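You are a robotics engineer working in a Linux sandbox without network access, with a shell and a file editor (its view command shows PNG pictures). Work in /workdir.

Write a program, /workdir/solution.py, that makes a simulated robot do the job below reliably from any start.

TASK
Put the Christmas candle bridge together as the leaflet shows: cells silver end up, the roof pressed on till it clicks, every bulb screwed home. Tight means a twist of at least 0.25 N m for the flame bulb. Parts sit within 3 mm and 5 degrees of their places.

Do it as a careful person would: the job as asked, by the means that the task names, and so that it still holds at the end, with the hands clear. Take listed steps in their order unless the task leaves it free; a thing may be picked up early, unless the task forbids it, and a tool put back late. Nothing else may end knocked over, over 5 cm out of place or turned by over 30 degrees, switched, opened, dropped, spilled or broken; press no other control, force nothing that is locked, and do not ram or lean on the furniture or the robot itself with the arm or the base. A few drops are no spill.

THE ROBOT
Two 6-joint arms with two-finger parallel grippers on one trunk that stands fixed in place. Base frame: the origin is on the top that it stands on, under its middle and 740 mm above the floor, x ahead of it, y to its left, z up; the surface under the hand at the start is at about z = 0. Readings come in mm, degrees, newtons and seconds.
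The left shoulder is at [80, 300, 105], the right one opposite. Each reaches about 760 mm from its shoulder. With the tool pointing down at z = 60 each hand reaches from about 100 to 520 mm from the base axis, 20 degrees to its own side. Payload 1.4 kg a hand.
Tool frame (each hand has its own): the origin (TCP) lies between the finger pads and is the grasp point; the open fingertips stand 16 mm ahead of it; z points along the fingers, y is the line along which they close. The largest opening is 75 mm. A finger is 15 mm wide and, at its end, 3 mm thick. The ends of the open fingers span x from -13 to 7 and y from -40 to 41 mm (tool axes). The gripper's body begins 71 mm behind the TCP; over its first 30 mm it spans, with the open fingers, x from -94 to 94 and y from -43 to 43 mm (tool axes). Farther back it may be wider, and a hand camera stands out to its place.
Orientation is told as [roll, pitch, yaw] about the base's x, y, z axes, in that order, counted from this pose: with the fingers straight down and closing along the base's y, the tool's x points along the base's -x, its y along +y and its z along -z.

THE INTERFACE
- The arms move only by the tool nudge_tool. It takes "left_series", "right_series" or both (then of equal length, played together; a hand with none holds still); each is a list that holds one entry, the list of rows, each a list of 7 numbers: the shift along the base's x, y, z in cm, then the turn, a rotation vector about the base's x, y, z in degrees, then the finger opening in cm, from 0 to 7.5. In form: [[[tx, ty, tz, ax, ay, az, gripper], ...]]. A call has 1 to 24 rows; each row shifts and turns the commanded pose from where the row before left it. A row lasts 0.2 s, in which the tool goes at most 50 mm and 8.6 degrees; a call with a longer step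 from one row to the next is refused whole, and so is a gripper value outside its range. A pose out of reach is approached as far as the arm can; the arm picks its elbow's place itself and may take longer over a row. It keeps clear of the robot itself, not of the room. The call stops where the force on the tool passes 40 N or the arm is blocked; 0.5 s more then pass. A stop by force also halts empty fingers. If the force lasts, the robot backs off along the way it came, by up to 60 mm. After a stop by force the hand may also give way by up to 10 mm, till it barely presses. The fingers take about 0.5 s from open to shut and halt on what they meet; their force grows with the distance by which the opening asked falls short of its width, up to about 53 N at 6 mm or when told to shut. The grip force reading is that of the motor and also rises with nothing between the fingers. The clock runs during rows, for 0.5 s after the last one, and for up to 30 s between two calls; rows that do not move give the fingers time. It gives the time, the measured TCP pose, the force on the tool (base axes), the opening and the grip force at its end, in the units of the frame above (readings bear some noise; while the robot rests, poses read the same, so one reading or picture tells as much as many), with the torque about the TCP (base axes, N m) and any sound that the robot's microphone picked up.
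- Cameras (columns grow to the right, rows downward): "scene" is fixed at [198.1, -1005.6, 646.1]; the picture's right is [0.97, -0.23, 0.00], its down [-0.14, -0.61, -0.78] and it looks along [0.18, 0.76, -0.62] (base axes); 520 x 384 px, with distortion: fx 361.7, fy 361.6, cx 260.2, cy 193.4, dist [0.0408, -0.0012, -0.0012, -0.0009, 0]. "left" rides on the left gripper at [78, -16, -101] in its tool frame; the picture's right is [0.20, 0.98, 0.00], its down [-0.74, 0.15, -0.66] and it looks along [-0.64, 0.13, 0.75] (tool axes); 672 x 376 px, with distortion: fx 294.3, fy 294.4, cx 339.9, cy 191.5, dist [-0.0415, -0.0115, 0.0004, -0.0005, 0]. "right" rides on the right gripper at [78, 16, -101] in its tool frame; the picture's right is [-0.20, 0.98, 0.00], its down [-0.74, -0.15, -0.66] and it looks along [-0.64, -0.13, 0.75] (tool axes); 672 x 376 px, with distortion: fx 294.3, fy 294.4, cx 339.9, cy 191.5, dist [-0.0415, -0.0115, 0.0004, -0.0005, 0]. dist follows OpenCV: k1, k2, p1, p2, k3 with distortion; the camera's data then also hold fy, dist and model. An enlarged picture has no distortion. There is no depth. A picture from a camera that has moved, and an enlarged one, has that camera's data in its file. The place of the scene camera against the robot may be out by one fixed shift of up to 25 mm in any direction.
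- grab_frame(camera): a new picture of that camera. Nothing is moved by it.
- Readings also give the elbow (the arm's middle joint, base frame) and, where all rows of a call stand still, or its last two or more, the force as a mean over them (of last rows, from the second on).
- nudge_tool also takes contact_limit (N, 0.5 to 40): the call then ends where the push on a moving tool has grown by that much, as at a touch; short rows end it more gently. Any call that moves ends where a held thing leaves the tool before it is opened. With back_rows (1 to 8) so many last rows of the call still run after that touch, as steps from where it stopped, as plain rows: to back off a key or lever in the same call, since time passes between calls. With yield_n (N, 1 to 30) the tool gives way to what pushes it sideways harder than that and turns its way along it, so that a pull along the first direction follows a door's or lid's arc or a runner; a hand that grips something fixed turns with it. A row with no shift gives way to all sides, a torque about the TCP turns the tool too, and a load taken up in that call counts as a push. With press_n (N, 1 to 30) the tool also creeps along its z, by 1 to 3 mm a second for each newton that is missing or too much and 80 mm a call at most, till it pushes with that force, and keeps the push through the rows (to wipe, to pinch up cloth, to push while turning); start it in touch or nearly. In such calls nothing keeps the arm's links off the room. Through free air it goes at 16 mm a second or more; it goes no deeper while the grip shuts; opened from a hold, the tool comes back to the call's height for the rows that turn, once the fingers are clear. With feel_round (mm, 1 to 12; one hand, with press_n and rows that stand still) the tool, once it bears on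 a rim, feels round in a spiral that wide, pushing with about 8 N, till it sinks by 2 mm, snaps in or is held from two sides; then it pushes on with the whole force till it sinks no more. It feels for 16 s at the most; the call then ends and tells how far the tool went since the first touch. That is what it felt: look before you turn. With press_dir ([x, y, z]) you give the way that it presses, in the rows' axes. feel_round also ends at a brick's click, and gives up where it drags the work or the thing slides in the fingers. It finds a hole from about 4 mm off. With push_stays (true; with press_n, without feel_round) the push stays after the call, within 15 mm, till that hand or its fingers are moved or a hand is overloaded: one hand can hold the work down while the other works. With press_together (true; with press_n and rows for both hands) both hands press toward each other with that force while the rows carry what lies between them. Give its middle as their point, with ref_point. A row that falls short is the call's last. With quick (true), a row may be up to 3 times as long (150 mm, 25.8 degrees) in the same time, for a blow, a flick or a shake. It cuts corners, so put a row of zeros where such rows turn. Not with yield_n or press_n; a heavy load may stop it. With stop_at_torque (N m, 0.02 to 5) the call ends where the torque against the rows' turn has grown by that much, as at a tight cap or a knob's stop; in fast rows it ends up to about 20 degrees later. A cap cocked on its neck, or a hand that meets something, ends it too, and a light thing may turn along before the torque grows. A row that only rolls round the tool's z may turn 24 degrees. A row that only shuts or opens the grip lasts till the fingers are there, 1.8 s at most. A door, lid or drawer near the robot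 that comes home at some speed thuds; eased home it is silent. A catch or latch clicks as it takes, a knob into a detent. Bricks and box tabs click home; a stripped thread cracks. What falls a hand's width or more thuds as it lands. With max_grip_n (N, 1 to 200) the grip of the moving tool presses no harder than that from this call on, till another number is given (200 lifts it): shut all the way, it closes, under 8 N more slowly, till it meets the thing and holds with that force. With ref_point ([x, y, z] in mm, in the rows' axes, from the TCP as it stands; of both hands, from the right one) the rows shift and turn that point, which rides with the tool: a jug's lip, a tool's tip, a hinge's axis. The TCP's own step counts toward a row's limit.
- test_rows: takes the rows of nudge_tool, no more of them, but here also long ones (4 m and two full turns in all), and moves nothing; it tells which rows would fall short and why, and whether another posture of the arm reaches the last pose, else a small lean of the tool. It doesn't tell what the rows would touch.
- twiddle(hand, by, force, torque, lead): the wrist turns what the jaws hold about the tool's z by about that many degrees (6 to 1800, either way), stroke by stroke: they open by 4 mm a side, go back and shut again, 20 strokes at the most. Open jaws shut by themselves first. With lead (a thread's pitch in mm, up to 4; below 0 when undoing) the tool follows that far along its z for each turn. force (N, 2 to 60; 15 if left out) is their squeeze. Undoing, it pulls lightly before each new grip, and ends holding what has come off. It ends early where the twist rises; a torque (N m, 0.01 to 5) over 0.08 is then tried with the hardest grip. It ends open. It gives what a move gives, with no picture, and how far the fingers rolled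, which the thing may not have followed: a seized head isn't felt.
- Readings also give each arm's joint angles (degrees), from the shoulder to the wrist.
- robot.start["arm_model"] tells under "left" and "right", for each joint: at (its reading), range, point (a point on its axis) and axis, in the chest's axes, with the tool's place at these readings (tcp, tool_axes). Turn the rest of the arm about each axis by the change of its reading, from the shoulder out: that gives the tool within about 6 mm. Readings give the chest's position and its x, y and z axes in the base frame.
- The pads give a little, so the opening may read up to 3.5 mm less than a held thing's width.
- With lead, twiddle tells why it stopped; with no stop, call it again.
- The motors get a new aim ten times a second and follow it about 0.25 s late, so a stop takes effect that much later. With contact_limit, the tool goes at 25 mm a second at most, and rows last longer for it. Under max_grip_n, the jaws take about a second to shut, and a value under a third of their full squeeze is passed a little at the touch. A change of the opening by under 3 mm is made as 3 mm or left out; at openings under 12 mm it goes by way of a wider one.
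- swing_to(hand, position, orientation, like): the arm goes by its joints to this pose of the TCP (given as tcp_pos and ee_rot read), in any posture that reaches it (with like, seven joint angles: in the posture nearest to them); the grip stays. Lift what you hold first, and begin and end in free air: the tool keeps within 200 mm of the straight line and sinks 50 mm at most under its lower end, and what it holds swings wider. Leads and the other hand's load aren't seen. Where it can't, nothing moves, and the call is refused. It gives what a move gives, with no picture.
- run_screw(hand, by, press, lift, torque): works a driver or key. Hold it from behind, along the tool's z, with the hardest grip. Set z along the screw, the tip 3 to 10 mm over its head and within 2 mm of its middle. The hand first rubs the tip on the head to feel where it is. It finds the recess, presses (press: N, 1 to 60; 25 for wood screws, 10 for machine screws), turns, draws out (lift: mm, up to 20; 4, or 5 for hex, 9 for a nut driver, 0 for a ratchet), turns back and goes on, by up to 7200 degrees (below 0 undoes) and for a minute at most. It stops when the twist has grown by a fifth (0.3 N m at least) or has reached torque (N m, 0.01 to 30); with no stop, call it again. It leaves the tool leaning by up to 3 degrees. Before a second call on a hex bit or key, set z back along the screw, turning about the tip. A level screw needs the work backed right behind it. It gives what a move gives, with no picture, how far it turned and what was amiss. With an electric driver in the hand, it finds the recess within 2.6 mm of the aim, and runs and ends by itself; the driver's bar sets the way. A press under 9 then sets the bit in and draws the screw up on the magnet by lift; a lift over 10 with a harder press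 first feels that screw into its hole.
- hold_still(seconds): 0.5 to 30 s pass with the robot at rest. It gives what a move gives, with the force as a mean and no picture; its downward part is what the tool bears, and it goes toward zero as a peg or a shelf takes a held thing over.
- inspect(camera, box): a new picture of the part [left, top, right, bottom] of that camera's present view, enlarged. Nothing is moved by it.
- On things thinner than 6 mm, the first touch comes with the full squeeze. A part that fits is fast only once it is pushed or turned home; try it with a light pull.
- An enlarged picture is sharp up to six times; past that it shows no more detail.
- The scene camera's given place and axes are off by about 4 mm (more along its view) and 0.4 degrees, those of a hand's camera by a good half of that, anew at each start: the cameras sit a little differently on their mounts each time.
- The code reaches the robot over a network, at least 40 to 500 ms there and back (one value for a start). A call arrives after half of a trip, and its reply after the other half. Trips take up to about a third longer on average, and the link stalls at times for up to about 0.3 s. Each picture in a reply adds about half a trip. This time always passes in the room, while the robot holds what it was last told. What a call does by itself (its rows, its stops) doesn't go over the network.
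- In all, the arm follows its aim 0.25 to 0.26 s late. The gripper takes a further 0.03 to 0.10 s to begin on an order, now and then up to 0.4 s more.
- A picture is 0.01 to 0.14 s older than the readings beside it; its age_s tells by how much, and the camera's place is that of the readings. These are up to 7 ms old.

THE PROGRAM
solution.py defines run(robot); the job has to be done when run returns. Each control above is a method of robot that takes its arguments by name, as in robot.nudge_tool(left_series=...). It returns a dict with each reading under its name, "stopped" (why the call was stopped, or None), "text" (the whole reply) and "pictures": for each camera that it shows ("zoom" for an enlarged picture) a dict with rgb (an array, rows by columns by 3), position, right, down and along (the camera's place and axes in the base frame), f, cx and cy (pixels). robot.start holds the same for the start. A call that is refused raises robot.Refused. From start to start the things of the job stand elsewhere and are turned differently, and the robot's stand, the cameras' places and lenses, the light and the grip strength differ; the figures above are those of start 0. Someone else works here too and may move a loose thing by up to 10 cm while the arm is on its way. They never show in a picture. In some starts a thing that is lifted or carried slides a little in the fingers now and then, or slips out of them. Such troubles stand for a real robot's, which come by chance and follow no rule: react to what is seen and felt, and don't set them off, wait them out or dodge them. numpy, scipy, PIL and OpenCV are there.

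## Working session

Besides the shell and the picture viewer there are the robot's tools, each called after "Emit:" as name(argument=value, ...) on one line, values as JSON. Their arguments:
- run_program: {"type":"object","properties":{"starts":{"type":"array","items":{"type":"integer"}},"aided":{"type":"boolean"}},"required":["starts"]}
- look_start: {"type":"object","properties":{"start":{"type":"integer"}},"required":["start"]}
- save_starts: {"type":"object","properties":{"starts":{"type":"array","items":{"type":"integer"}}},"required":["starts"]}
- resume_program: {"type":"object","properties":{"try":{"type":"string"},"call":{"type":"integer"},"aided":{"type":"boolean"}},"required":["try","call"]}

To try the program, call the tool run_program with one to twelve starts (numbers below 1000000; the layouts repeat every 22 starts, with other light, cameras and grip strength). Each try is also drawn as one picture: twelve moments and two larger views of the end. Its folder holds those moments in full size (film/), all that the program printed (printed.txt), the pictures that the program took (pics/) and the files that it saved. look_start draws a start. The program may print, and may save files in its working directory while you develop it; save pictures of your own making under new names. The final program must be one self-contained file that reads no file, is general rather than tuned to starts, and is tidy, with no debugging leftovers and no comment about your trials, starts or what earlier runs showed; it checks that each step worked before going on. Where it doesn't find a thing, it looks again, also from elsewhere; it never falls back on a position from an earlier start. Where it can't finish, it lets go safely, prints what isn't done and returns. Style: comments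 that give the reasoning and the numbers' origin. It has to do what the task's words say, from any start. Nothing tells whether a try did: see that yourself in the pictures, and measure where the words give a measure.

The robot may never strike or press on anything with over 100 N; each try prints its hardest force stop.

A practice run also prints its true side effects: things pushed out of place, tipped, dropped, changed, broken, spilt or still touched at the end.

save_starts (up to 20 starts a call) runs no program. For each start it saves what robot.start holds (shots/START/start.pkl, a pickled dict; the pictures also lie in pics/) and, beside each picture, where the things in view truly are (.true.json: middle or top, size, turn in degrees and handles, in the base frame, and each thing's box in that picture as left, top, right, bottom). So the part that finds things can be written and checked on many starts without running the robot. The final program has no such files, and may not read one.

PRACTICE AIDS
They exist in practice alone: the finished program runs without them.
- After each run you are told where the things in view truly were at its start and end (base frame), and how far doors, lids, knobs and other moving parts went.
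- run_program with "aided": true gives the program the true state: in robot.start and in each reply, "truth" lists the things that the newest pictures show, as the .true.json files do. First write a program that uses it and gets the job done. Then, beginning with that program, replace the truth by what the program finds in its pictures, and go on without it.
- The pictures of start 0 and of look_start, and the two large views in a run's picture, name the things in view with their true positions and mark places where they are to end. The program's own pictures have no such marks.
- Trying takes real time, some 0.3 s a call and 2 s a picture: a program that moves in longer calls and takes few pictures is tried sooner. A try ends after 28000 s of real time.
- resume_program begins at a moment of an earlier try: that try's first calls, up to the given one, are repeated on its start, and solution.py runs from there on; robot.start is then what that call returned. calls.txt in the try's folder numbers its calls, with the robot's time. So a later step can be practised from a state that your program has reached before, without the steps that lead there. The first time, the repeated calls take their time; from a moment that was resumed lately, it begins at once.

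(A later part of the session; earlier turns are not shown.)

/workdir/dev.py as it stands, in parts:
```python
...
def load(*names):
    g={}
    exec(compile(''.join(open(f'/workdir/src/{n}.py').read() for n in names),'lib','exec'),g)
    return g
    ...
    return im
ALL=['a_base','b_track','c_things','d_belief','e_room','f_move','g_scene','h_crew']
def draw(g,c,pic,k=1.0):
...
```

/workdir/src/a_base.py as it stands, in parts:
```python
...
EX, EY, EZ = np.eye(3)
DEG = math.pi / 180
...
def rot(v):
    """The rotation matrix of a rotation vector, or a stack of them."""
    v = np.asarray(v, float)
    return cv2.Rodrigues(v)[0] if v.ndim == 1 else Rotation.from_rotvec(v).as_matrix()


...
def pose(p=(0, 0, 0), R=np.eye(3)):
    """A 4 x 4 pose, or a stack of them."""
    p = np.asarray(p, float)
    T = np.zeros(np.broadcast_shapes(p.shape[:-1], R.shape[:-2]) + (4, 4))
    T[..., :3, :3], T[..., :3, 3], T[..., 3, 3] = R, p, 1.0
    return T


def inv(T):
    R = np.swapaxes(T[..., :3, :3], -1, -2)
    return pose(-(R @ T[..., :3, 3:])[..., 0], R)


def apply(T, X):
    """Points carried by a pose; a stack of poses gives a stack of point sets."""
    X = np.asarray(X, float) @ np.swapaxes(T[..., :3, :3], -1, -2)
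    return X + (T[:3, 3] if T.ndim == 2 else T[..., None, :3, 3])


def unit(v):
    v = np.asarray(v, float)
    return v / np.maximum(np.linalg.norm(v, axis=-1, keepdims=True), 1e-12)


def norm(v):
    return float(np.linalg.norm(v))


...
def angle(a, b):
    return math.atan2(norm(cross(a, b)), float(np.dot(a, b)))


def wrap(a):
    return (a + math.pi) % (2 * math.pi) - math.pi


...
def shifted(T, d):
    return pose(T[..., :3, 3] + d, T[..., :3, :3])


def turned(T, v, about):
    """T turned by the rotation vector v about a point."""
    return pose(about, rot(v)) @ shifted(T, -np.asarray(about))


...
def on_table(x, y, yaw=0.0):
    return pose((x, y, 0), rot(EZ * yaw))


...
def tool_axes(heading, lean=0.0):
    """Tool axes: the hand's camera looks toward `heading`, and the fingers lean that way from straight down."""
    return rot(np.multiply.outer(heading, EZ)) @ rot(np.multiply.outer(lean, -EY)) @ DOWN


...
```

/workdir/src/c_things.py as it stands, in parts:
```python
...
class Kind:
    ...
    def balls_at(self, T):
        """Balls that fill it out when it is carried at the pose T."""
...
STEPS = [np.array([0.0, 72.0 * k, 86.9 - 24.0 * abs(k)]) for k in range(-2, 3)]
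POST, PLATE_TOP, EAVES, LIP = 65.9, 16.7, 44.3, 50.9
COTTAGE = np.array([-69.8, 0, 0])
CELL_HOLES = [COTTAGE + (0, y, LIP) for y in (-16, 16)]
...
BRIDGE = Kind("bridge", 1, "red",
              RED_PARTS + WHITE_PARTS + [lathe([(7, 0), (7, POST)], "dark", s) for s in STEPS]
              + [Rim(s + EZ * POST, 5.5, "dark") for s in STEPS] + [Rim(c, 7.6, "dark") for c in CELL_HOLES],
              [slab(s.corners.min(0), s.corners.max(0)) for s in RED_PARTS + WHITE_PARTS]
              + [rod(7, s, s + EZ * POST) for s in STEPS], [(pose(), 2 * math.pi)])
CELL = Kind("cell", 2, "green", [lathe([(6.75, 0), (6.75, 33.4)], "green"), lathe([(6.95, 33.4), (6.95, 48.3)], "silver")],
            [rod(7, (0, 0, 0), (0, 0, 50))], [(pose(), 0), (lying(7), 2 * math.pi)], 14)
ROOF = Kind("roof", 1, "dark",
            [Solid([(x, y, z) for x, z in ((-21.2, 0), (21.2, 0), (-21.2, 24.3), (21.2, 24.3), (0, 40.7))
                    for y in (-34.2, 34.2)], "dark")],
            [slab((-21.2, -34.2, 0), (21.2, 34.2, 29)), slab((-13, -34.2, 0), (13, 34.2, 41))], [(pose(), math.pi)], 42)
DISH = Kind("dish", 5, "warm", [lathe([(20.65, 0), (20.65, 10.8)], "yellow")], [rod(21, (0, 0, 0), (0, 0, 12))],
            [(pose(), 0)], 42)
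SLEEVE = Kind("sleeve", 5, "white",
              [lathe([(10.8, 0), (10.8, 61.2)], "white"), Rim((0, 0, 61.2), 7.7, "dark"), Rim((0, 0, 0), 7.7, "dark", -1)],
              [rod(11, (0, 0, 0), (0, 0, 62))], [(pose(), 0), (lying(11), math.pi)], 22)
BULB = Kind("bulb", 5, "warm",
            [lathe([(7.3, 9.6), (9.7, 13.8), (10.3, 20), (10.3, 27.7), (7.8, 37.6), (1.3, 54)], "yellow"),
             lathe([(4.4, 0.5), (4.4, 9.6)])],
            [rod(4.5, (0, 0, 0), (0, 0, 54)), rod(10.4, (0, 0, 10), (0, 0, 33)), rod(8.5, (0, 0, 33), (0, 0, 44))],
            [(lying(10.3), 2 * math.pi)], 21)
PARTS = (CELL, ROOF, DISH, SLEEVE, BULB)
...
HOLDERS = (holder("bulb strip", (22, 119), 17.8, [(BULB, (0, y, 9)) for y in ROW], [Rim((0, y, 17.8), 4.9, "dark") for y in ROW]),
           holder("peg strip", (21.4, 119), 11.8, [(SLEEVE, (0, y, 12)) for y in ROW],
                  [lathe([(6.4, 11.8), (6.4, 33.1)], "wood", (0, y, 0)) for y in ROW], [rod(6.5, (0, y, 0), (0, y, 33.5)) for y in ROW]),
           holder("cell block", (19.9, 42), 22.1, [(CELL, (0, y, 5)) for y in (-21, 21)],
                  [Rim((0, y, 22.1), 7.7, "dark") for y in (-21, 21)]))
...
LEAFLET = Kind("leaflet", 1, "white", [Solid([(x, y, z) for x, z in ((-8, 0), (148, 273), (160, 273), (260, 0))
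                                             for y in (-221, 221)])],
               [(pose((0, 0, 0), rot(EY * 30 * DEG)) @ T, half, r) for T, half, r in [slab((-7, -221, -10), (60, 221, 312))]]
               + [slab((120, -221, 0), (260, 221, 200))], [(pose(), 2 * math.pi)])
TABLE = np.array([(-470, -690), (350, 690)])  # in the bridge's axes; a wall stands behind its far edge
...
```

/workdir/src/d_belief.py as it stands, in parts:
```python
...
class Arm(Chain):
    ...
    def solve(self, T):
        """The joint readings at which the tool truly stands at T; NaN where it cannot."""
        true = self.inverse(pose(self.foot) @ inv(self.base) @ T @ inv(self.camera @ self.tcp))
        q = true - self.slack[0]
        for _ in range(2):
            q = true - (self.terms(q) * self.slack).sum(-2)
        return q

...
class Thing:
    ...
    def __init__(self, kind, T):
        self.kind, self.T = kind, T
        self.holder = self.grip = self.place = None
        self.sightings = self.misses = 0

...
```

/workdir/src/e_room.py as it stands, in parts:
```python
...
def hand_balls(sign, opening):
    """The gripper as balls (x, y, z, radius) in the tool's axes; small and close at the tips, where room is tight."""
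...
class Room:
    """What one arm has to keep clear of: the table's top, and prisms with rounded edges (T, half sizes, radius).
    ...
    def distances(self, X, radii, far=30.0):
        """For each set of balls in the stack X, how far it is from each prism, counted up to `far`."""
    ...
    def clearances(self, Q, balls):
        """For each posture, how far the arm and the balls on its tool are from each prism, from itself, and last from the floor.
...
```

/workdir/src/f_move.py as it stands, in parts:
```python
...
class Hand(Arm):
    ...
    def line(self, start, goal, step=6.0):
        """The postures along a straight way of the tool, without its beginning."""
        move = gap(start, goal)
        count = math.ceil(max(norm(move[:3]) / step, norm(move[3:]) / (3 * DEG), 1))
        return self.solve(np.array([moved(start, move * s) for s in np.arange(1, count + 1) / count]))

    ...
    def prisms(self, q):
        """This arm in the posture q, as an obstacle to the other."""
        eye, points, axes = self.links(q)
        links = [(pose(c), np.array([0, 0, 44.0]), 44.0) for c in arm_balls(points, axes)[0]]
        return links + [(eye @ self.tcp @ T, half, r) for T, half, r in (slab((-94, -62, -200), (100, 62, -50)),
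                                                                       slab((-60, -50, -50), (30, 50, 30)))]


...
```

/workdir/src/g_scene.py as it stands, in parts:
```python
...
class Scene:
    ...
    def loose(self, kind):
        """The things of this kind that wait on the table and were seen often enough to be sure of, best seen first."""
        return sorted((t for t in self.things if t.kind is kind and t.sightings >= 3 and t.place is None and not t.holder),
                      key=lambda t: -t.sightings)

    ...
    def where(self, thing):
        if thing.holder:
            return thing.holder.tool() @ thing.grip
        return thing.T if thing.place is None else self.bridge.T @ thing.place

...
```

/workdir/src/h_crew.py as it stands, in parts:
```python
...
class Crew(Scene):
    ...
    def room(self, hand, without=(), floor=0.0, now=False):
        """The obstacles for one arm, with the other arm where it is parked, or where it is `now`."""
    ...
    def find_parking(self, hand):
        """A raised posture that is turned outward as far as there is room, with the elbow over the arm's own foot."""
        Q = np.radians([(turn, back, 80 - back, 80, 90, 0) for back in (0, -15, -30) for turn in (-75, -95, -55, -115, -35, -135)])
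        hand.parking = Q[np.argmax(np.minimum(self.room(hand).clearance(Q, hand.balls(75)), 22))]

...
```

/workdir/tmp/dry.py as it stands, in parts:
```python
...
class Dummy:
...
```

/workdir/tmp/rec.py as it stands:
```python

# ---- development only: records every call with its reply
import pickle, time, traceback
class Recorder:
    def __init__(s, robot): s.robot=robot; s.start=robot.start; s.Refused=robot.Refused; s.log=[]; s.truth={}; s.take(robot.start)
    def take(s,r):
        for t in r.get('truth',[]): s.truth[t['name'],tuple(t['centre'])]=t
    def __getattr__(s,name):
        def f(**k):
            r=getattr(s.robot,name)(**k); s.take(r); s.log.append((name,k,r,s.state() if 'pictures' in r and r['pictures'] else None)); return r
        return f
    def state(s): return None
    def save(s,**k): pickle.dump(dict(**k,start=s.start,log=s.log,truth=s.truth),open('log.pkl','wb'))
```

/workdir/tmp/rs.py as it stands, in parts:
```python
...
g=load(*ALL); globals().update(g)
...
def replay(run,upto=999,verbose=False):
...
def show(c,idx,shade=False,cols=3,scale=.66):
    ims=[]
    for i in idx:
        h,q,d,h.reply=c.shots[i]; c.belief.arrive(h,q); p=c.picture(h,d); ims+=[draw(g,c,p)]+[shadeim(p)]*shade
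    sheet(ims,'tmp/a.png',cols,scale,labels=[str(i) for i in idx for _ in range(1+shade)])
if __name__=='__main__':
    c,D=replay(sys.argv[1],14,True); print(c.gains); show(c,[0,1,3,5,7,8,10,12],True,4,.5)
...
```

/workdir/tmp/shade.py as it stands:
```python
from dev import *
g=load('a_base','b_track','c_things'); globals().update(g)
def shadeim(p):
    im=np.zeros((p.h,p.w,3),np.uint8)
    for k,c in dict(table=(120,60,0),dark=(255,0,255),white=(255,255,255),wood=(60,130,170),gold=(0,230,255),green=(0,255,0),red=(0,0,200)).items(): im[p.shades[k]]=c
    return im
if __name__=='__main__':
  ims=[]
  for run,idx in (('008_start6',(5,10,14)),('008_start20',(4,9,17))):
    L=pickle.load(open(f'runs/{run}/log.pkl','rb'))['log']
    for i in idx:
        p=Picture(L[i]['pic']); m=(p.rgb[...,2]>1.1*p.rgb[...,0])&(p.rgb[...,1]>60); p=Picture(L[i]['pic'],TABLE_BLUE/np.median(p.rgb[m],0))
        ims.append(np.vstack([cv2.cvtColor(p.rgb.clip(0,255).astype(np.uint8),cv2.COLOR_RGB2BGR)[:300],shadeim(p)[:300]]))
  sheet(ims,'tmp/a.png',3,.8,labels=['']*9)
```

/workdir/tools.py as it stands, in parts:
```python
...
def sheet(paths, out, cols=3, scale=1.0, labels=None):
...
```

```bash
cd /workdir && cat > src/i_plan.py <<'EOF'


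# ---------------------------------------------------------------- choosing how to take a part, and where to bring it

class Hold:
    """The ways to take a kind of part across one width, as poses of the tool in the part's axes.

    The point `pad` of the fingers meets the part's axis `height` above its foot. There is a row for each lean against
    that axis, and a column for each turn about it after which the part looks the same. `liked` is the best lean for
    fitting it: the camera then sees both the part's foot and where it goes."""

    def __init__(self, width, height, pad, leans, liked, force, side=0.0, turns=36, cost=0.0):
        self.width, self.point, self.pad, self.force = width, height * EZ, np.array(pad, float), force
        self.liked, self.cost = liked * DEG, cost
        self.grips = pose(self.point, tool_axes(side * DEG, np.radians(np.arange(leans[0], leans[1] + 1, 7.5)))) @ pose(-self.pad)
        self.turns = pose(R=rot(np.outer(np.arange(turns) * 2 * math.pi / turns, EZ)))

    def tools(self, T, grips=None):
        """The tool's poses for the part at T, or at each of a stack of poses."""
        return T[..., None, None, :, :] @ self.turns @ (self.grips if grips is None else grips)[:, None]

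    def awkwardness(self, grips):
        lean = np.arctan2(-grips[:, 2, 0], -grips[:, 2, 2])
        return self.cost + np.minimum(((lean - self.liked) / (25 * DEG)) ** 2, 5)


# The pad's point is so near the tips that they stay 2 mm above the table when the part lies on it.
HOLDS = {CELL: [Hold(14, 43, (0, 0, 11), (-120, 120), 15, 25)],
         ROOF: [Hold(42.4, 16, (0, 0, 8), (-30, 52.5), 0, 30, side=90, turns=2), Hold(68.4, 19, (0, 0, 8), (-30, 52.5), 15, 30, turns=2, cost=3)],
         DISH: [Hold(41.3, 8, (1, 0, 13), (-30, 52.5), 20, 20)],
         SLEEVE: [Hold(21.6, 45, (0, 0, 9), (-120, 120), 35, 15)],
         BULB: [Hold(20.6, 24, (0, 0, 9.5), (-135, 135), 60, 20)]}
RISE = 45.0  # the hand comes straight down from this high, and leaves so


class Goal:
    """A part's place in the bridge's axes; `depth` is how far it slides onto or into its seat."""

    def __init__(self, name, kind, at, depth):
        self.name, self.kind, self.place, self.depth = name, kind, pose(at), depth
        self.rise = max(depth + 10, RISE)


# In the leaflet's order; the low posts come before the high ones, so that the hand never reaches past a taller candle.
GOALS = ([Goal(f"cell {k + 1}", CELL, hole - 33 * EZ, 33) for k, hole in enumerate(CELL_HOLES)]
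         + [Goal("the roof", ROOF, COTTAGE + EAVES * EZ, 24)]
         + [Goal(f"{kind.name} {k + 1}", kind, STEPS[k] + z * EZ, depth)
            for kind, z, depth in ((DISH, 0, POST), (SLEEVE, 3, POST - 3), (BULB, POST - 9, 9)) for k in (0, 4, 1, 3, 2)])


class Planner(Crew):
    """Weighs holds and ways by one cost: 0 is easy, about 10 is barely possible."""
    DETOUR = 3.0  # what it costs to put a part down and take it again

    def effort(self, hand, tools, rise, opening, room=None):
        """The cost of bringing the tool straight down to each of these poses, from joints near their ends and from tight spots."""
        cost = np.full(tools.shape[:-2], np.inf)
        slant = np.abs(tools[..., 2, 1])
        which = np.nonzero((slant < 0.36) & (tools[..., 2, 2] < 0.3))
        Q = hand.solve(shifted(tools[which], np.linspace(0, rise, 3)[:, None, None] * EZ))
        leeway = hand.leeway(Q).min(0) / DEG
        ok = leeway > 2.5
        which, Q = tuple(i[ok] for i in which), Q[:, ok]
        cost[which] = (np.maximum(14 - leeway[ok], 0) / 6) ** 2 + (slant[which] / 0.12) ** 2
        if ok.any():
            checked = Q if room else Q[:1]
            clear = (room or Room(hand, [])).clearances(checked.reshape(-1, 6), hand_balls(hand.sign, opening))
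            clear = clear.reshape(len(checked), ok.sum(), -1).min(0)
            tight = np.maximum(np.r_[np.full(clear.shape[1] - 1, 9.0), 3.0] - clear, 0)
            cost[which] += np.where(clear.min(1) > 0.8, ((tight / 4.5) ** 2).sum(1), np.inf)
        return cost

    def fitting(self, hand, hold, goal, grips=None):
        """The cost of fitting the part with each hold, and the tool's poses at the end of it."""
        grips = hold.grips if grips is None else grips
        tools = hold.tools(self.bridge.T @ goal.place, grips)
        return self.effort(hand, tools, goal.rise, hold.width + 8, self.room(hand)) + hold.awkwardness(grips)[:, None], tools

    def poses_of(self, thing, skew=0.0):
        """The poses that a loose part may be taken to have, with its x axis down if it lies.

        With a skew, they are turned on the table: closing fingers turn a light part until it lies along them."""
        T, kind = thing.T, thing.kind
        if kind is not ROOF and T[2, 2] < 0.995:
            T = T @ pose(R=rot(EZ * math.atan2(-T[2, 1], -T[2, 0])))
        poses = [T]
        if kind is SLEEVE and T[2, 2] < 0.5:
            poses.append(turned(T, T[:3, 0] * math.pi, apply(T, kind.centre)))
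        if skew:
            point = HOLDS[kind][0].point
            poses = [turned(T, EZ * skew * side, apply(T, point)) for T in poses for side in (-1, 1) if kind is ROOF or T[2, 2] < 0.5]
        return np.array(poses).reshape(-1, 4, 4)

    def blockers(self, thing):
        """The loose parts that lie on this one or lean over it."""
        balls = thing.kind.balls_at(thing.T)
        X = balls[:, :3] + np.array([10, 20, 35])[:, None, None] * EZ
        middle = apply(thing.T, thing.kind.centre)
        return [t for kind in PARTS for t in self.loose(kind) if t is not thing and apply(t.T, kind.centre)[2] > middle[2] + 3
                and Room(None, [(t.T @ T, half, r) for T, half, r in kind.prisms]).distances(X, balls[:, 3]).min() < -2.5]

    def free_poses(self, kind, without, count=90):
        """Ways for a part to rest on bare table, 55 mm from everything else."""
        X = self.grid[np.min([np.linalg.norm(self.grid - hand.foot, axis=1) for hand in self.hands], 0) < 480]
        X = X[(np.abs(apply(inv(self.site), X)[:, :2] - TABLE.mean(0)) < np.ptp(TABLE, axis=0) / 2 - 70).all(1)]
        free = self.room(self.hands[0], without).distances(X[:, None], np.zeros(1), 90).min(1)
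        X, free = X[free > 45], free[free > 45]
        # Where both arms reach, a part can change hands; such spots are few, so they are drawn more often.
        odds = (free / 90) ** 2 * (1 + 12 * (np.max([np.linalg.norm(X - hand.foot, axis=1) for hand in self.hands], 0) < 520))
        poses = []
        for x, y, _ in self.rng.choice(X, count, p=odds / odds.sum()):
            rest = kind.rests[self.rng.integers(len(kind.rests))][0]
            poses.append(on_table(x, y, self.rng.uniform(0, 2 * math.pi)) @ shifted(rest, -apply(rest, kind.centre) * (1, 1, 0)))
        return np.array(poses)

    def way_stations(self, goal, without, keep=10):
        """Free poses on the table from which the goal can be served at once, and what that costs."""
        poses = self.free_poses(goal.kind, without)
        fittings = [(hand, hold, self.fitting(hand, hold, goal)[0].min(1)) for hand in self.hands for hold in HOLDS[goal.kind]]

        def onward(poses, checked):
            costs = [np.full(len(poses), np.inf)]
            for hand, hold, fitting in fittings:
                rows = fitting < fitting.min() + 4
                if rows.any():
                    tools = hold.tools(poses, hold.grips[rows])[:, :, ::1 + 2 * (goal.kind is DISH)]
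                    effort = self.effort(hand, tools, RISE, hold.width + 12, self.room(hand, without) if checked else None)
                    costs.append((effort.min(2) + fitting[rows]).min(1))
            return np.min(costs, 0)

        rough = onward(poses, False)
        poses = poses[rough < min(rough.min() + 3, 30)][:3 * keep]
        return poses, onward(poses, True)

    def laying(self, hand, hold, stations, without, grips=None):
        """The cost of going on by way of each station with each hold, and the tool's poses there."""
        poses, onward = stations
        tools = hold.tools(poses, grips)
        effort = self.effort(hand, tools, RISE, hold.width + 10, self.room(hand, without))
        return effort + onward[:, None, None] + self.DETOUR, tools

    def takings(self, things, afterwards, skew=0.0):
        """The best way to take one of the things: (cost, hand, thing, hold, the part's pose and the tool's in the thing's axes).

        afterwards(hand, hold, rows) gives the cost of going on with each of these rows of the hold."""
        best = (np.inf,)
        for hand in self.hands:
            for hold in HOLDS[things[0].kind]:
                found = []
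                for thing in things:
                    poses = self.poses_of(thing, skew)
                    tools = hold.tools(poses)
                    opening = min(hold.width + 12 + 25 * skew, 75)
                    found.append((thing, poses, tools, self.effort(hand, tools, RISE, opening, self.room(hand, [thing]))))
                rows = np.any([np.isfinite(effort).any((0, 2)) for *_, effort in found], 0)
                later = np.full(len(rows), np.inf)
                if rows.any():
                    later[rows] = afterwards(hand, hold, rows)
                for thing, poses, tools, effort in found:
                    cost = effort + later[:, None] + (skew / (12 * DEG)) ** 2 + 0.3 * (hand in self.parked) + 1.5 * thing.failures
                    if cost.size and cost.min() < best[0]:
                        k = np.unravel_index(cost.argmin(), cost.shape)
                        best = (cost[k], hand, thing, hold, inv(thing.T) @ poses[k[0]], inv(thing.T) @ tools[k])
        return best

    def choose(self, things, goal):
        """The best way to take one of the things for this goal, at once or by way of the table."""
        best = self.takings(things, lambda hand, hold, rows: self.fitting(hand, hold, goal, hold.grips[rows])[0].min(1))
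        stations = None
        for skew in np.radians([0, 15, 30]):
            if best[0] < self.DETOUR + 2 + (skew / (12 * DEG)) ** 2:
                break
            stations = stations or self.way_stations(goal, [])
            other = self.takings(things, lambda hand, hold, rows: self.laying(hand, hold, stations, [], hold.grips[rows])[0]
                                 .min((0, 2), initial=np.inf), skew)
            best = min(best, other, key=lambda plan: plan[0])
        return best, stations
EOF
sed -i 's/self.sightings = self.misses = 0/self.sightings = self.misses = self.failures = 0/' src/d_belief.py
sed -i "s/'g_scene','h_crew'\]/'g_scene','h_crew','i_plan']/" dev.py
cat >> tmp/rec.py <<'EOF'
class _P(pickle.Pickler):
    def persistent_id(s,o):
        if isinstance(o,Kind): return ('kind',o.name)
        if isinstance(o,Recorder) or type(o).__name__=='Dummy': return ('robot',)
        if isinstance(o,type) and globals().get(o.__name__) is o: return ('class',o.__name__)
        if 'Hold' in globals() and isinstance(o,Hold): return ('hold',)+[(k.name,i) for k in HOLDS for i,h in enumerate(HOLDS[k]) if h is o][0]
        if 'Goal' in globals() and isinstance(o,Goal): return ('goal',o.name)
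def dump_state(c,path):
    album,c.album=c.album,[]; shots=c.__dict__.pop('shots',None); per,c.perches=c.perches,{h:p[:1500].astype(np.float32) for h,p in c.perches.items()}
    with open(path,'wb') as f: _P(f).dump(c)
    c.album=album; c.perches=per
    if shots: c.shots=shots
def load_state(path,robot,cls=None):
    kinds={k.name:k for k in PARTS+HOLDERS+(BRIDGE,LEAFLET)}
    class U(pickle.Unpickler):
        def persistent_load(s,p):
            return {'kind':lambda:kinds[p[1]],'robot':lambda:robot,'class':lambda:globals()[p[1]],'hold':lambda:HOLDS[kinds[p[1]]][p[2]],'goal':lambda:[g for g in GOALS if g.name==p[1]][0]}[p[0]]()
    c=U(open(path,'rb')).load()
    if cls: c.__class__=cls
    c.perches={h:p.astype(float) for h,p in c.perches.items()}
    return c
EOF
python3 - <<'EOF'
import re
s=open('/workdir/dev.py').read()
s=s.replace("open(f'/workdir/src/{n}.py').read() for n in names)","open(f'/workdir/src/{n}.py').read() for n in names)+open('/workdir/tmp/rec.py').read()")
open('/workdir/dev.py','w').write(s)
EOF
mkdir -p states; cat > tmp/mkstates.py <<'EOF'
from rs import *
for r in sys.argv[1:]:
    c,D=replay(r)
    for h in c.hands: c.find_parking(h)
    dump_state(c,f'states/s{r.split("start")[1]}.pkl'); print(r,{k.name:len(c.loose(k)) for k in PARTS})
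EOF
(./py tmp/mkstates.py 014_start1 014_start4 014_start10 014_start20 015_start0 015_start2 015_start3 &  ./py tmp/mkstates.py 015_start5 015_start7 015_start8 015_start9 015_start11 015_start12; wait)
```

```text
015_start5 {'cell': 2, 'roof': 1, 'dish': 5, 'sleeve': 5, 'bulb': 5}
015_start7 {'cell': 1, 'roof': 1, 'dish': 5, 'sleeve': 5, 'bulb': 5}
015_start8 {'cell': 1, 'roof': 0, 'dish': 5, 'sleeve': 5, 'bulb': 5}
015_start9 {'cell': 2, 'roof': 1, 'dish': 5, 'sleeve': 5, 'bulb': 5}
015_start11 {'cell': 2, 'roof': 1, 'dish': 5, 'sleeve': 5, 'bulb': 5}
015_start12 {'cell': 2, 'roof': 1, 'dish': 5, 'sleeve': 5, 'bulb': 5}
014_start1 {'cell': 2, 'roof': 1, 'dish': 5, 'sleeve': 5, 'bulb': 5}
014_start4 {'cell': 2, 'roof': 1, 'dish': 5, 'sleeve': 5, 'bulb': 5}
014_start10 {'cell': 2, 'roof': 1, 'dish': 5, 'sleeve': 5, 'bulb': 5}
014_start20 {'cell': 2, 'roof': 1, 'dish': 5, 'sleeve': 5, 'bulb': 5}
015_start0 {'cell': 1, 'roof': 1, 'dish': 5, 'sleeve': 6, 'bulb': 5}
015_start2 {'cell': 2, 'roof': 1, 'dish': 5, 'sleeve': 5, 'bulb': 5}
015_start3 {'cell': 1, 'roof': 1, 'dish': 5, 'sleeve': 5, 'bulb': 5}
```

```bash
cd /workdir && cat > tmp/plan1.py <<'EOF'
from rs import *
def lean_of(G): return round(math.degrees(math.atan2(-G[2,0],-G[2,2])))
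for s in sys.argv[1:]:
    c=load_state(f'states/s{s}.pkl',Dummy(0),Planner); t0=time.time(); out=[]
    for goal in GOALS:
        for leg in range(4):
            things=c.loose(goal.kind)
            if not things: out.append(goal.name+' none'); break
            free=[t for t in things if not c.blockers(t)]
            if not free:
                b=c.blockers(things[0])[0]; out.append(f'(blocked by {b.kind.name})'); b.T=c.free_poses(b.kind,[b],1)[0]; continue
            best,st=c.choose(free,goal)
            if not np.isfinite(best[0]): out.append(f'{goal.name} FAIL {[t.T[:3,3].round().tolist() for t in free]}'); break
            cost,hand,t,hold,P,G=best; G=inv(P)@G
            f,_=c.fitting(hand,hold,goal,G[None]); via=np.inf
            if st is not None:
                l,tools=c.laying(hand,hold,st,[t],G[None]); via=l.min(initial=np.inf)
            sk=round(angle(P[:3,2]*np.sign(P[2,2]),EZ)/DEG)
            if f.min()<=via:
                out.append(f'{goal.name[0]+goal.name[-1]} {hand.hand[0]}{lean_of(G)} {cost:.1f}'+f' sk{sk}'*(sk>0)); t.place=goal.place; break
            k=np.unravel_index(l.argmin(),l.shape); t.T=st[0][k[0]]; out.append(f'[{hand.hand[0]}{lean_of(G)} {cost:.1f}'+f' sk{sk}'*(sk>0)+']')
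    print(s,f'{time.time()-t0:.0f}s',' | '.join(out),flush=True)
EOF
(./py tmp/plan1.py 1 4 10 20 0 2 3 & ./py tmp/plan1.py 5 7 8 9 11 12; wait)
```

```text
5 5s c1 r0 1.2 | c2 r0 1.2 | tf r8 1.2 | d1 r7 1.3 | d5 r15 1.2 | d2 r45 3.3 | d4 l45 2.9 | d3 r45 2.9 | s1 r38 0.1 | s5 l38 0.1 | s2 r38 0.1 | s4 r38 0.1 | s3 r45 0.2 | b1 r75 0.5 | [r-90 3.2] | b5 r68 0.2 | [r-53 5.0 sk15] | b2 r68 0.2 | [r113 6.8] | b4 r68 0.2 | bulb 3 FAIL [[358.0, -670.0, 11.0]]
1 5s c1 r0 1.2 | c2 r0 1.2 | tf r0 0.0 | d1 r15 1.4 | d5 r15 1.2 | d2 r30 2.0 | d4 r30 2.3 | (blocked by sleeve) | d3 r15 1.5 | s1 r38 0.1 | s5 r38 0.1 | s2 r45 0.2 | s4 l60 1.2 | s3 l75 5.2 | b1 r75 0.7 | b5 r90 4.9 | [r-45 3.5] | b2 r68 0.2 | bulb 4 FAIL [[440.0, -679.0, 10.0], [422.0, -588.0, 10.0]] | bulb 3 FAIL [[440.0, -679.0, 10.0], [422.0, -588.0, 10.0]]
7 4s c1 r0 1.2 | cell 2 none | tf r0 0.4 | d1 r15 1.4 | d5 r15 1.2 | d2 r15 1.4 | d4 r22 1.6 | d3 r45 3.3 | s1 r38 0.1 | s5 r38 0.1 | s2 r38 0.1 | s4 r38 0.1 | s3 r45 0.2 | b1 r82 2.8 | b5 r90 2.2 | [r112 3.3] | b2 r68 0.2 | [r-45 4.9 sk15] | b4 r68 0.2 | [r-45 9.6 sk30] | b3 r68 0.2
4 7s c1 r0 1.2 | c2 r0 1.2 | tf r7 0.1 | d1 r15 1.4 | d5 r15 1.2 | d2 r15 1.4 | [l-7 4.4] | d4 r15 1.4 | (blocked by sleeve) | d3 r15 1.4 | s1 r38 0.1 | s5 r37 0.1 | s2 r38 0.1 | s4 r38 0.1 | s3 r38 0.1 | b1 r68 0.4 | [r-90 3.2] | b5 r67 0.2 | [r128 3.4] | b2 r68 0.2 | bulb 4 FAIL [[352.0, -513.0, 10.0], [346.0, -731.0, 10.0]] | bulb 3 FAIL [[352.0, -513.0, 10.0], [346.0, -731.0, 10.0]]
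8 4s c1 r7 1.2 | cell 2 none | the roof none | d1 r15 1.4 | d5 l22 1.4 | d2 r22 1.6 | d4 l30 1.7 | d3 l38 2.5 | s1 r38 0.1 | s5 l38 0.1 | s2 r38 0.1 | s4 l38 0.1 | [l-53 3.2] | s3 r38 0.1 | b1 r82 1.8 | b5 r90 3.7 | b2 r98 3.4 | b4 r97 3.0 | [r-75 3.2] | b3 r68 0.2
10 5s c1 l8 1.2 | c2 r15 1.4 | tf l8 0.1 | d1 r23 1.2 | d5 l15 1.1 | d2 l22 1.7 | d4 l22 1.4 | (blocked by sleeve) | d3 l22 1.6 | s1 l38 0.1 | s5 l38 0.1 | s2 l38 0.1 | s4 l83 4.1 | [l-90 3.8] | s3 l53 0.8 | b1 r82 0.8 | b5 r75 0.4 | b2 r90 1.4 | b4 r98 2.4 | [r-90 3.2] | b3 r68 0.2
9 9s c1 r7 1.2 | c2 r7 1.2 | tf r7 0.1 | d1 r15 1.4 | d5 r15 1.4 | d2 r15 1.5 | d4 r38 2.9 | [l15 4.6] | d3 r22 1.6 | s1 r38 0.1 | s5 r38 0.1 | s2 r38 0.1 | s4 r38 0.1 | [r-53 3.2] | s3 r38 0.1 | [r-90 3.2] | b1 r68 0.2 | [r-90 3.2] | b5 r68 0.2 | [r-105 3.5] | b2 r67 0.2 | bulb 4 FAIL [[456.0, -560.0, 8.0], [481.0, -664.0, 7.0]] | bulb 3 FAIL [[456.0, -560.0, 8.0], [481.0, -664.0, 7.0]]
20 6s c1 r0 1.2 | c2 r8 1.2 | tf r45 4.1 | d1 r22 2.2 | d5 l22 1.2 | d2 r23 1.6 | d4 r38 2.1 | d3 r45 4.5 | s1 r38 0.1 | s5 l38 0.1 | s2 r38 0.1 | s4 l45 0.2 | s3 l60 1.1 | b1 r75 0.4 | [r-75 3.2] | b5 r68 0.2 | bulb 2 FAIL [[745.0, -410.0, 10.0], [722.0, -587.0, 10.0], [652.0, -379.0, 10.0]] | bulb 4 FAIL [[745.0, -410.0, 10.0], [722.0, -587.0, 10.0], [652.0, -379.0, 10.0]] | bulb 3 FAIL [[745.0, -410.0, 10.0], [722.0, -587.0, 10.0], [652.0, -379.0, 10.0]]
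0 3s c1 r0 1.2 | cell 2 none | (blocked by sleeve) | tf r15 0.4 | d1 r8 1.3 | d5 r15 1.4 | d2 r22 1.9 | d4 l45 2.9 | d3 r15 3.9 | s1 r38 0.1 | s5 r38 0.1 | s2 r38 0.1 | s4 r38 0.1 | s3 r38 0.1 | b1 r75 0.4 | b5 r75 0.4 | b2 r75 0.5 | b4 r82 1.2 | bulb 3 FAIL [[348.0, -615.0, 10.0]]
11 6s c1 r0 1.5 | c2 r22 1.8 | tf r0 0.0 | d1 r15 1.4 | d5 r15 1.2 | d2 r15 1.4 | [l0 4.5] | d4 r15 1.4 | (blocked by sleeve) | d3 r15 1.4 | s1 r38 0.1 | s5 r38 0.1 | s2 r38 0.1 | s4 r38 0.1 | s3 r38 0.1 | [r-90 3.2] | b1 r68 0.2 | b5 r90 4.4 | [r-68 3.3] | b2 r68 0.2 | [r-45 5.2] | b4 r68 0.2 | bulb 3 FAIL [[413.0, -612.0, 11.0]]
2 4s c1 r8 1.3 | c2 l8 1.3 | tf r15 0.4 | d1 r15 1.2 | d5 l22 1.2 | d2 r22 1.4 | d4 l22 1.4 | d3 l30 1.8 | s1 l45 0.2 | s5 l37 0.1 | s2 l38 0.1 | s4 l30 0.2 | s3 l60 1.6 | b1 r67 0.2 | b5 r90 2.0 | b2 r90 3.5 | [r-82 3.2] | b4 l68 0.2 | bulb 3 FAIL [[345.0, -363.0, 10.0]]
3 4s c1 l15 1.4 | cell 2 none | tf r30 3.7 | d1 r22 1.2 | d5 l15 1.6 | d2 l22 2.3 | d4 l22 1.8 | d3 l22 1.6 | s1 l38 0.1 | s5 l38 0.1 | s2 l37 0.1 | s4 l38 0.1 | s3 l38 0.1 | b1 r75 0.4 | b5 r82 0.8 | b2 r90 1.5 | [r-83 3.2] | b4 l68 0.2 | [r-112 6.1] | b3 r68 0.2
12 7s c1 r0 1.2 | c2 r7 1.2 | tf r7 0.1 | d1 r15 1.4 | d5 l22 1.2 | d2 r22 1.5 | d4 r23 1.5 | d3 l37 2.5 | s1 r37 0.1 | s5 l38 0.1 | s2 r45 0.3 | s4 l38 0.1 | [l-53 3.2] | s3 r38 0.1 | b1 r90 1.5 | [r-83 3.2] | b5 r68 0.2 | b2 r90 4.6 | [r-82 3.2] | b4 r68 0.2 | [r-75 3.2] | b3 r68 0.2
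```

```bash
cd /workdir && cat > tmp/plan2.py <<'EOF'
from rs import *
for s,X in [(5,(358,-670)),(1,(440,-679)),(1,(422,-588)),(4,(352,-513)),(4,(346,-731)),(9,(456,-560)),(9,(481,-664)),(20,(745,-410)),(20,(722,-587)),(20,(652,-379)),(0,(348,-615)),(11,(413,-612)),(2,(345,-363))]:
    c=load_state(f'states/s{s}.pkl',Dummy(0),Planner); t=min(c.loose(BULB),key=lambda t:norm(t.T[:2,3]-X)); hand=c.hands[1]; hold=HOLDS[BULB][0]
    p=apply(t.T,hold.point); az=math.atan2(p[1]+300,p[0]-80)
    print(s,p.round(),'r',round(norm(p[:2]-(80,-300))),'axis-az',round(wrap(math.atan2(t.T[1,2],t.T[0,2])-az)/DEG),'tilt',round(angle(t.T[:3,2],EZ)/DEG))
    for sk in (0,15,30):
        P=c.poses_of(t,sk*DEG); tools=hold.tools(P); op=hold.width+12+25*sk*DEG
        e0=c.effort(hand,tools,RISE,op); room=c.room(hand,[t]); e1=c.effort(hand,tools,RISE,op,room)
        Q=hand.solve(tools); lee=hand.leeway(Q)/DEG; ok=(np.abs(tools[...,2,1])<.36)&(tools[...,2,2]<.3)
        msg=f'   sk{sk} ik {(ok&(lee>2.5)).sum()} table {np.isfinite(e0).sum()} room {np.isfinite(e1).sum()} min {e1.min():.1f}'
        if np.isfinite(e0).any() and not np.isfinite(e1).any():
            cl=room.clearances(Q[np.isfinite(e0)],hand_balls(hand.sign,op)); k=cl.min(1).argmax(); j=cl[k].argmin(); msg+=f' best clear {cl[k,j]:.1f} vs {inv(room.prisms[j][0])[:3,3].round() if j<len(room.prisms) else j-len(room.prisms)} {room.prisms[j][1] if j<len(room.prisms) else ""}'
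        print(msg)
EOF
./py tmp/plan2.py
```

```text
5 [ 380. -680.   10.] r 484 axis-az 28 tilt 91
   sk0 ik 28 table 5 room 0 min inf best clear -3.6 vs [ 396. -548.    6.] [ 19.4 117.    5.9]
   sk15 ik 57 table 10 room 0 min inf best clear -3.6 vs [ 396. -548.    6.] [ 19.4 117.    5.9]
   sk30 ik 83 table 14 room 0 min inf best clear -3.6 vs [ 396. -548.    6.] [ 19.4 117.    5.9]
1 [ 430. -701.   10.] r 532 axis-az -67 tilt 90
   sk0 ik 35 table 1 room 0 min inf best clear -17.1 vs [ 596. -540.  118.] [ 31.5 219.  161. ]
   sk15 ik 51 table 2 room 0 min inf best clear -1.5 vs [ 386. -645.    9.] [ 20.  117.    8.9]
   sk30 ik 64 table 3 room 0 min inf best clear -4.6 vs [ 386. -645.    9.] [ 20.  117.    8.9]
1 [ 422. -612.   10.] r 463 axis-az -48 tilt 90
   sk0 ik 32 table 6 room 0 min inf best clear -4.0 vs [ 386. -645.    9.] [ 20.  117.    8.9]
   sk15 ik 92 table 17 room 0 min inf best clear -4.0 vs [ 386. -645.    9.] [ 20.  117.    8.9]
   sk30 ik 96 table 17 room 0 min inf best clear -4.0 vs [ 386. -645.    9.] [ 20.  117.    8.9]
4 [ 342. -535.   10.] r 352 axis-az -72 tilt 90
   sk0 ik 105 table 19 room 0 min inf best clear -1.4 vs [ 384. -644.    9.] [ 20.  117.    8.9]
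   sk15 ik 201 table 36 room 0 min inf best clear -2.2 vs [ 384. -644.    9.] [ 20.  117.    8.9]
   sk30 ik 187 table 29 room 0 min inf best clear -1.0 vs [ 384. -644.    9.] [ 20.  117.    8.9]
4 [ 341. -708.   10.] r 484 axis-az 158 tilt 90
   sk0 ik 52 table 5 room 0 min inf best clear -1.0 vs [ 384. -644.    9.] [ 20.  117.    8.9]
   sk15 ik 108 table 10 room 0 min inf best clear -3.6 vs [ 384. -644.    9.] [ 20.  117.    8.9]
   sk30 ik 124 table 11 room 0 min inf best clear -3.6 vs [ 384. -644.    9.] [ 20.  117.    8.9]
9 [ 473. -576.    8.] r 481 axis-az -10 tilt 90
   sk0 ik 27 table 0 room 0 min inf
   sk15 ik 53 table 0 room 0 min inf
   sk30 ik 54 table 0 room 0 min inf
9 [ 491. -686.    8.] r 564 axis-az -23 tilt 88
   sk0 ik 15 table 0 room 0 min inf
   sk15 ik 31 table 0 room 0 min inf
   sk30 ik 26 table 0 room 0 min inf
20 [ 723. -399.   10.] r 651 axis-az 161 tilt 90
   sk0 ik 40 table 0 room 0 min inf
   sk15 ik 76 table 0 room 0 min inf
   sk30 ik 69 table 0 room 0 min inf
20 [ 699. -594.   10.] r 686 axis-az -135 tilt 90
   sk0 ik 16 table 0 room 0 min inf
   sk15 ik 32 table 0 room 0 min inf
   sk30 ik 35 table 0 room 0 min inf
20 [ 636. -362.   10.] r 559 axis-az 139 tilt 90
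   sk0 ik 46 table 2 room 0 min inf best clear -4.6 vs [ 659. -440.    9.] [ 20.  117.    8.9]
   sk15 ik 82 table 2 room 0 min inf best clear -9.4 vs [ 530. -304.   26.] [21.3  33.4  12.95]
   sk30 ik 83 table 2 room 0 min inf best clear -9.4 vs [ 530. -304.   26.] [21.3  33.4  12.95]
0 [ 351. -591.   10.] r 398 axis-az 129 tilt 90
   sk0 ik 97 table 10 room 0 min inf best clear -1.0 vs [ 393. -547.    9.] [ 20.  117.    8.9]
   sk15 ik 202 table 25 room 0 min inf best clear -3.8 vs [ 393. -547.    9.] [ 20.  117.    8.9]
   sk30 ik 177 table 30 room 0 min inf best clear -3.6 vs [ 393. -547.    9.] [ 20.  117.    8.9]
11 [ 402. -590.   11.] r 434 axis-az 157 tilt 91
   sk0 ik 60 table 7 room 0 min inf best clear -4.0 vs [ 375. -636.    9.] [ 20.  117.    8.9]
   sk15 ik 117 table 13 room 0 min inf best clear -4.0 vs [ 375. -636.    9.] [ 20.  117.    8.9]
   sk30 ik 131 table 13 room 0 min inf best clear -4.0 vs [ 375. -636.    9.] [ 20.  117.    8.9]
2 [ 343. -387.   10.] r 277 axis-az -76 tilt 90
   sk0 ik 120 table 19 room 0 min inf best clear -4.0 vs [ 376. -334.    9.] [ 20.  117.    8.9]
   sk15 ik 238 table 37 room 0 min inf best clear -4.0 vs [ 376. -334.    9.] [ 20.  117.    8.9]
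   sk30 ik 222 table 30 room 0 min inf best clear -4.0 vs [ 376. -334.    9.] [ 20.  117.    8.9]
```

```bash
cd /workdir && cat > tmp/top.py <<'EOF'
from rs import *
def top(c,centre,half,px=300,label=''):
    im=np.full((px,px,3),235,np.uint8); k=px/2/half
    f=lambda X:np.c_[px/2-(X[:,1]-centre[1])*k,px/2-(X[:,0]-centre[0])*k]
    col={'red':(60,60,200),'white':(255,255,255),'dark':(60,60,60),'wood':(120,170,210),'yellow':(0,200,255),'green':(60,160,60)}
    L=[(apply(c.where(t),s.corners),s) for t in c.things+[c.leaflet] for s in t.kind.pieces if isinstance(s,Solid)]
    for X,s in sorted(L,key=lambda a:a[0][:,2].max()*(a[0][:,2].max()<200)):
        h=cv2.convexHull(np.round(f(X)*8).astype(np.int32)); cv2.fillConvexPoly(im,h,col.get(s.colour,(170,170,170)),cv2.LINE_AA,3); cv2.polylines(im,[h],True,(0,0,0),1,cv2.LINE_AA,3)
    for h in c.hands: cv2.line(im,tuple(f(h.foot[None])[0].astype(int).tolist()),tuple(f((np.r_[centre,0]+unit(h.foot*(1,1,0)-np.r_[centre,0])*half*.6)[None])[0].astype(int).tolist()),(255,0,0),1)
    cv2.putText(im,label,(3,14),0,.5,(0,0,0)); return im
if __name__=='__main__':
    ims=[]
    for s,X in [(5,(380,-680)),(1,(430,-660)),(4,(342,-535)),(4,(341,-708)),(9,(480,-630)),(20,(690,-400)),(20,(699,-594)),(0,(351,-591)),(11,(402,-590)),(2,(343,-387))]:
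        c=load_state(f'states/s{s}.pkl',Dummy(0),Planner); ims.append(top(c,X,110))
    sheet(ims,'tmp/a.png',5,1,labels='5 1 4 4 9 20 20 0 11 2'.split())
EOF
./py tmp/top.py
```

```text
(no output)
```

View /workdir/tmp/a.png

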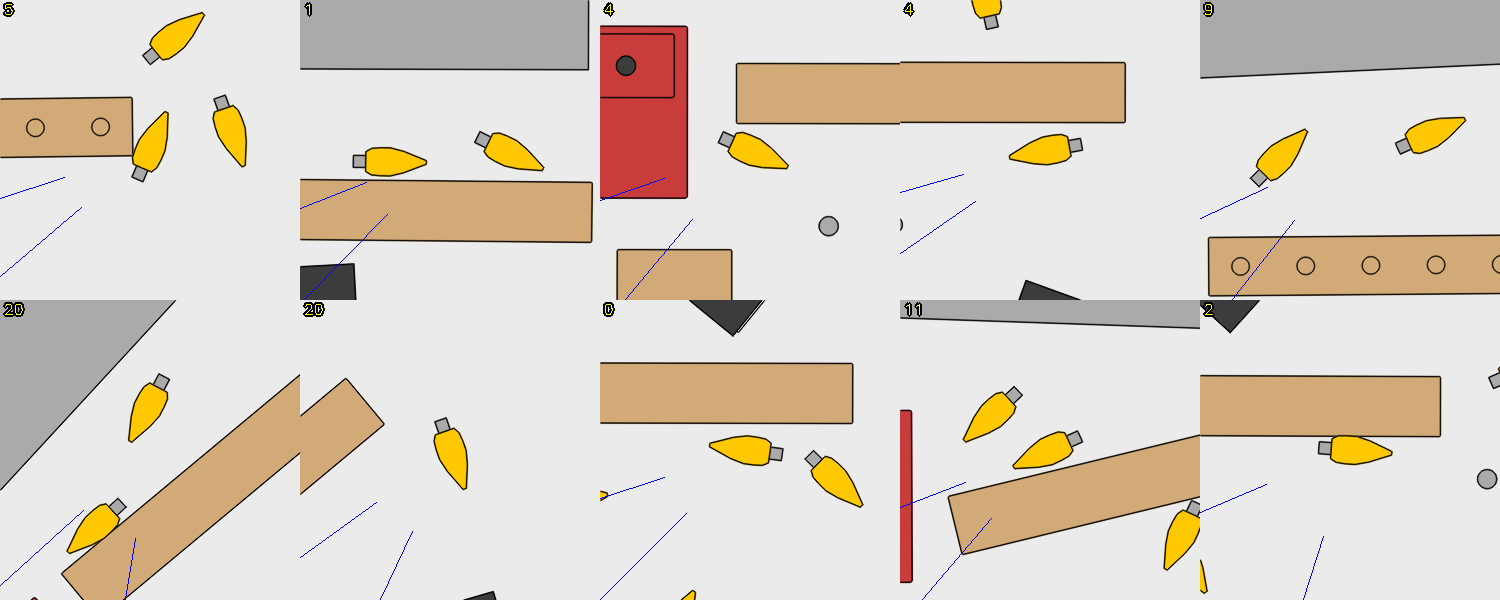

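```bash
cd /workdir && python3 - <<'EOF'
s=open('src/i_plan.py').read()
a=s.index('class Hold:'); b=s.index('RISE = 45.0')
s=s[:a]+'''class Hold:
    """The ways to take a kind of part across one width, as poses of the tool in the part's axes.

    Each row brings a point of the pads to the part's axis, `height` above its foot; each column is that row on the part
    turned so that it looks the same. `liked` is the lean against the axis at which the hand's camera sees both the
    part's foot and where it goes; a hold without one only serves to move the part on the table."""

    def __init__(self, width, height, rows, force, liked=None, turns=36, cost=0.0):
        self.width, self.point, self.force, self.liked, self.cost = width, height * EZ, force, liked, cost
        self.grips = np.array([pose(self.point, R) @ pose(-np.array(pad, float)) for R, pad in rows])
        self.turns = pose(R=rot(np.outer(np.arange(turns) * 2 * math.pi / turns, EZ)))

    def tools(self, T, grips=None):
        """The tool's poses for the part at T, or at each of a stack of poses."""
        return T[..., None, None, :, :] @ self.turns @ (self.grips if grips is None else grips)[:, None]

    def awkwardness(self, grips):
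        if self.liked is None:
            return np.full(len(grips), np.inf)
        return np.minimum(((np.arctan2(-grips[:, 2, 0], -grips[:, 2, 2]) / DEG - self.liked) / 25) ** 2, 5)


def from_above(pad, side=0.0):
    return [(tool_axes(side * DEG, lean * DEG), pad) for lean in np.arange(-30, 51, 5.0)]


def round_about(radius):
    """Rows at all leans, each as deep as lets the fingertip's corners stay 2.5 mm above the table that the part lies on."""
    rows = []
    for lean in np.arange(-140, 141, 5.0):
        lying_lean = abs(abs(lean) - 90) * DEG * (abs(lean) >= 40)
        beyond = (radius - 2.5 - 6 * math.sin(lying_lean)) / math.cos(lying_lean)
        rows.append((tool_axes(0.0, lean * DEG), (0.5, 0, 16 - max(beyond, 3))))
    return rows


END_TO_END = [(rot(EX * side * math.pi / 2), (x, 0, 11)) for side in (-1, 1) for x in (-3, 0.5, 3.5)]
HOLDS = {CELL: [Hold(14, 43, round_about(7), 25, 15), Hold(50, 25, END_TO_END, 10, turns=72, cost=3)],
         ROOF: [Hold(42.4, 16, from_above((0, 0, 8), 90), 30, 0, turns=2), Hold(68.4, 19, from_above((0, 0, 8)), 30, 15, turns=2, cost=3)],
         DISH: [Hold(41.3, 8.5, from_above((1, 0, 12.5)), 20, 20)],
         SLEEVE: [Hold(21.6, 45, round_about(10.8), 15, 35), Hold(61.5, 31, END_TO_END, 10, turns=72, cost=3)],
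         BULB: [Hold(20.6, 24, round_about(10.3), 20, 60), Hold(54, 27, END_TO_END, 8, turns=72, cost=3)]}
'''+s[b:]
s=s.replace('''        grips = hold.grips if grips is None else grips
        tools = hold.tools(self.bridge.T @ goal.place, grips)
''','''        grips = hold.grips if grips is None else grips
        tools = hold.tools(self.bridge.T @ goal.place, grips)
''')
s=s.replace('''    def poses_of(self, thing, skew=0.0):''','''    def poses_of(self, thing, hold, skew=0.0):''')
s=s.replace('''        poses = [T]
''','''        T = shifted(T, -min(apply(T, kind.pieces[0].corners)[:, 2].min(), 0) * EZ)
        poses = [T]
''')
s=s.replace('''            point = HOLDS[kind][0].point
            poses = [turned(T, EZ * skew * side, apply(T, point)) for T in poses for side in (-1, 1) if kind is ROOF or T[2, 2] < 0.5]
''','''            poses = [turned(T, EZ * skew * side, apply(T, hold.point)) for T in poses for side in (-1, 1)
                     if hold.liked is not None and (kind is ROOF or T[2, 2] < 0.5)]
''')
s=s.replace("self.poses_of(thing, skew)","self.poses_of(thing, hold, skew)")
s=s.replace("cost = effort + later[:, None] + (skew","cost = effort + later[:, None] + hold.cost + (skew")
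s=s.replace("np.radians([0, 15, 30])","np.radians([0, 12, 22, 32])")
s=s.replace("self.fitting(hand, hold, goal)[0].min(1)) for hand","self.fitting(hand, hold, goal)[0].min(1) + hold.cost) for hand")
open('src/i_plan.py','w').write(s)
s=open('tmp/plan1.py').read()
s=s.replace("sk=round(angle(P[:3,2]*np.sign(P[2,2]),EZ)/DEG)","sk=round(angle(P[:3,2]*np.sign(P[2,2]),EZ)/DEG); e='E'*(hold.liked is None)").replace("f'[{hand.hand[0]}","f'[{e}{hand.hand[0]}")
s=s.replace("out.append(f'{goal.name[0]","(cost>2.5) and out.append(f'{goal.name[0]")
open('tmp/plan1.py','w').write(s)
EOF
(./py tmp/plan1.py 1 4 10 20 0 2 3 & ./py tmp/plan1.py 5 7 8 9 11 12; wait)
```

```text
1 8s (blocked by sleeve) | s3 l75 4.9 | [r125 3.1] | [r-45 3.1] | [Er115 6.2] | bulb 3 FAIL [[440.0, -679.0, 10.0]]
5 12s d2 r45 3.1 | d4 l40 2.7 | d3 r45 2.8 | [r-55 3.1] | [r120 3.1] | [r-45 4.1 sk12] | [Er161 6.1]
7 8s cell 2 none | d3 r40 2.8 | [r125 3.1] | b4 r-40 5.0 | [Er119 7.5]
4 14s [l-15 4.3] | (blocked by sleeve) | [r-55 3.1] | [r125 3.1] | [Er-93 6.1] | [Er87 6.1]
8 8s cell 2 none | the roof none | [l-55 3.1] | b5 r90 3.8 | b4 r95 3.5 | [r-60 3.1]
10 8s (blocked by sleeve) | s4 l85 4.1 | [l-80 3.8] | [r-55 3.1]
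20 10s tf r45 4.1 | d3 r40 4.1 | [r-55 3.1] | bulb 2 FAIL [[745.0, -410.0, 10.0], [722.0, -587.0, 10.0], [652.0, -379.0, 10.0]] | bulb 4 FAIL [[745.0, -410.0, 10.0], [722.0, -587.0, 10.0], [652.0, -379.0, 10.0]] | bulb 3 FAIL [[745.0, -410.0, 10.0], [722.0, -587.0, 10.0], [652.0, -379.0, 10.0]]
9 18s d4 r40 2.7 | [l10 4.5] | [l-55 3.1] | [r-55 3.1] | [r-55 3.1] | [r105 3.1] | [r125 3.1] | [r-105 3.4]
0 6s cell 2 none | (blocked by sleeve) | d4 l40 2.7 | d3 r15 3.9 | [Er145 6.3]
2 7s b2 r95 3.8 | [r-60 3.1] | bulb 3 FAIL [[345.0, -363.0, 10.0]]
11 10s d4 r50 3.7 | (blocked by sleeve) | s3 l75 2.7 | [r-55 3.1] | b5 r90 4.2 | [r-55 3.1] | [r-45 4.6] | [Er-88 7.4]
3 6s cell 2 none | tf l35 3.6 | [r-60 3.1] | [r-110 5.5]
12 13s [l-55 3.1] | [r-55 3.1] | [r-55 3.1] | b4 r95 4.8 | [r-55 3.1]
```

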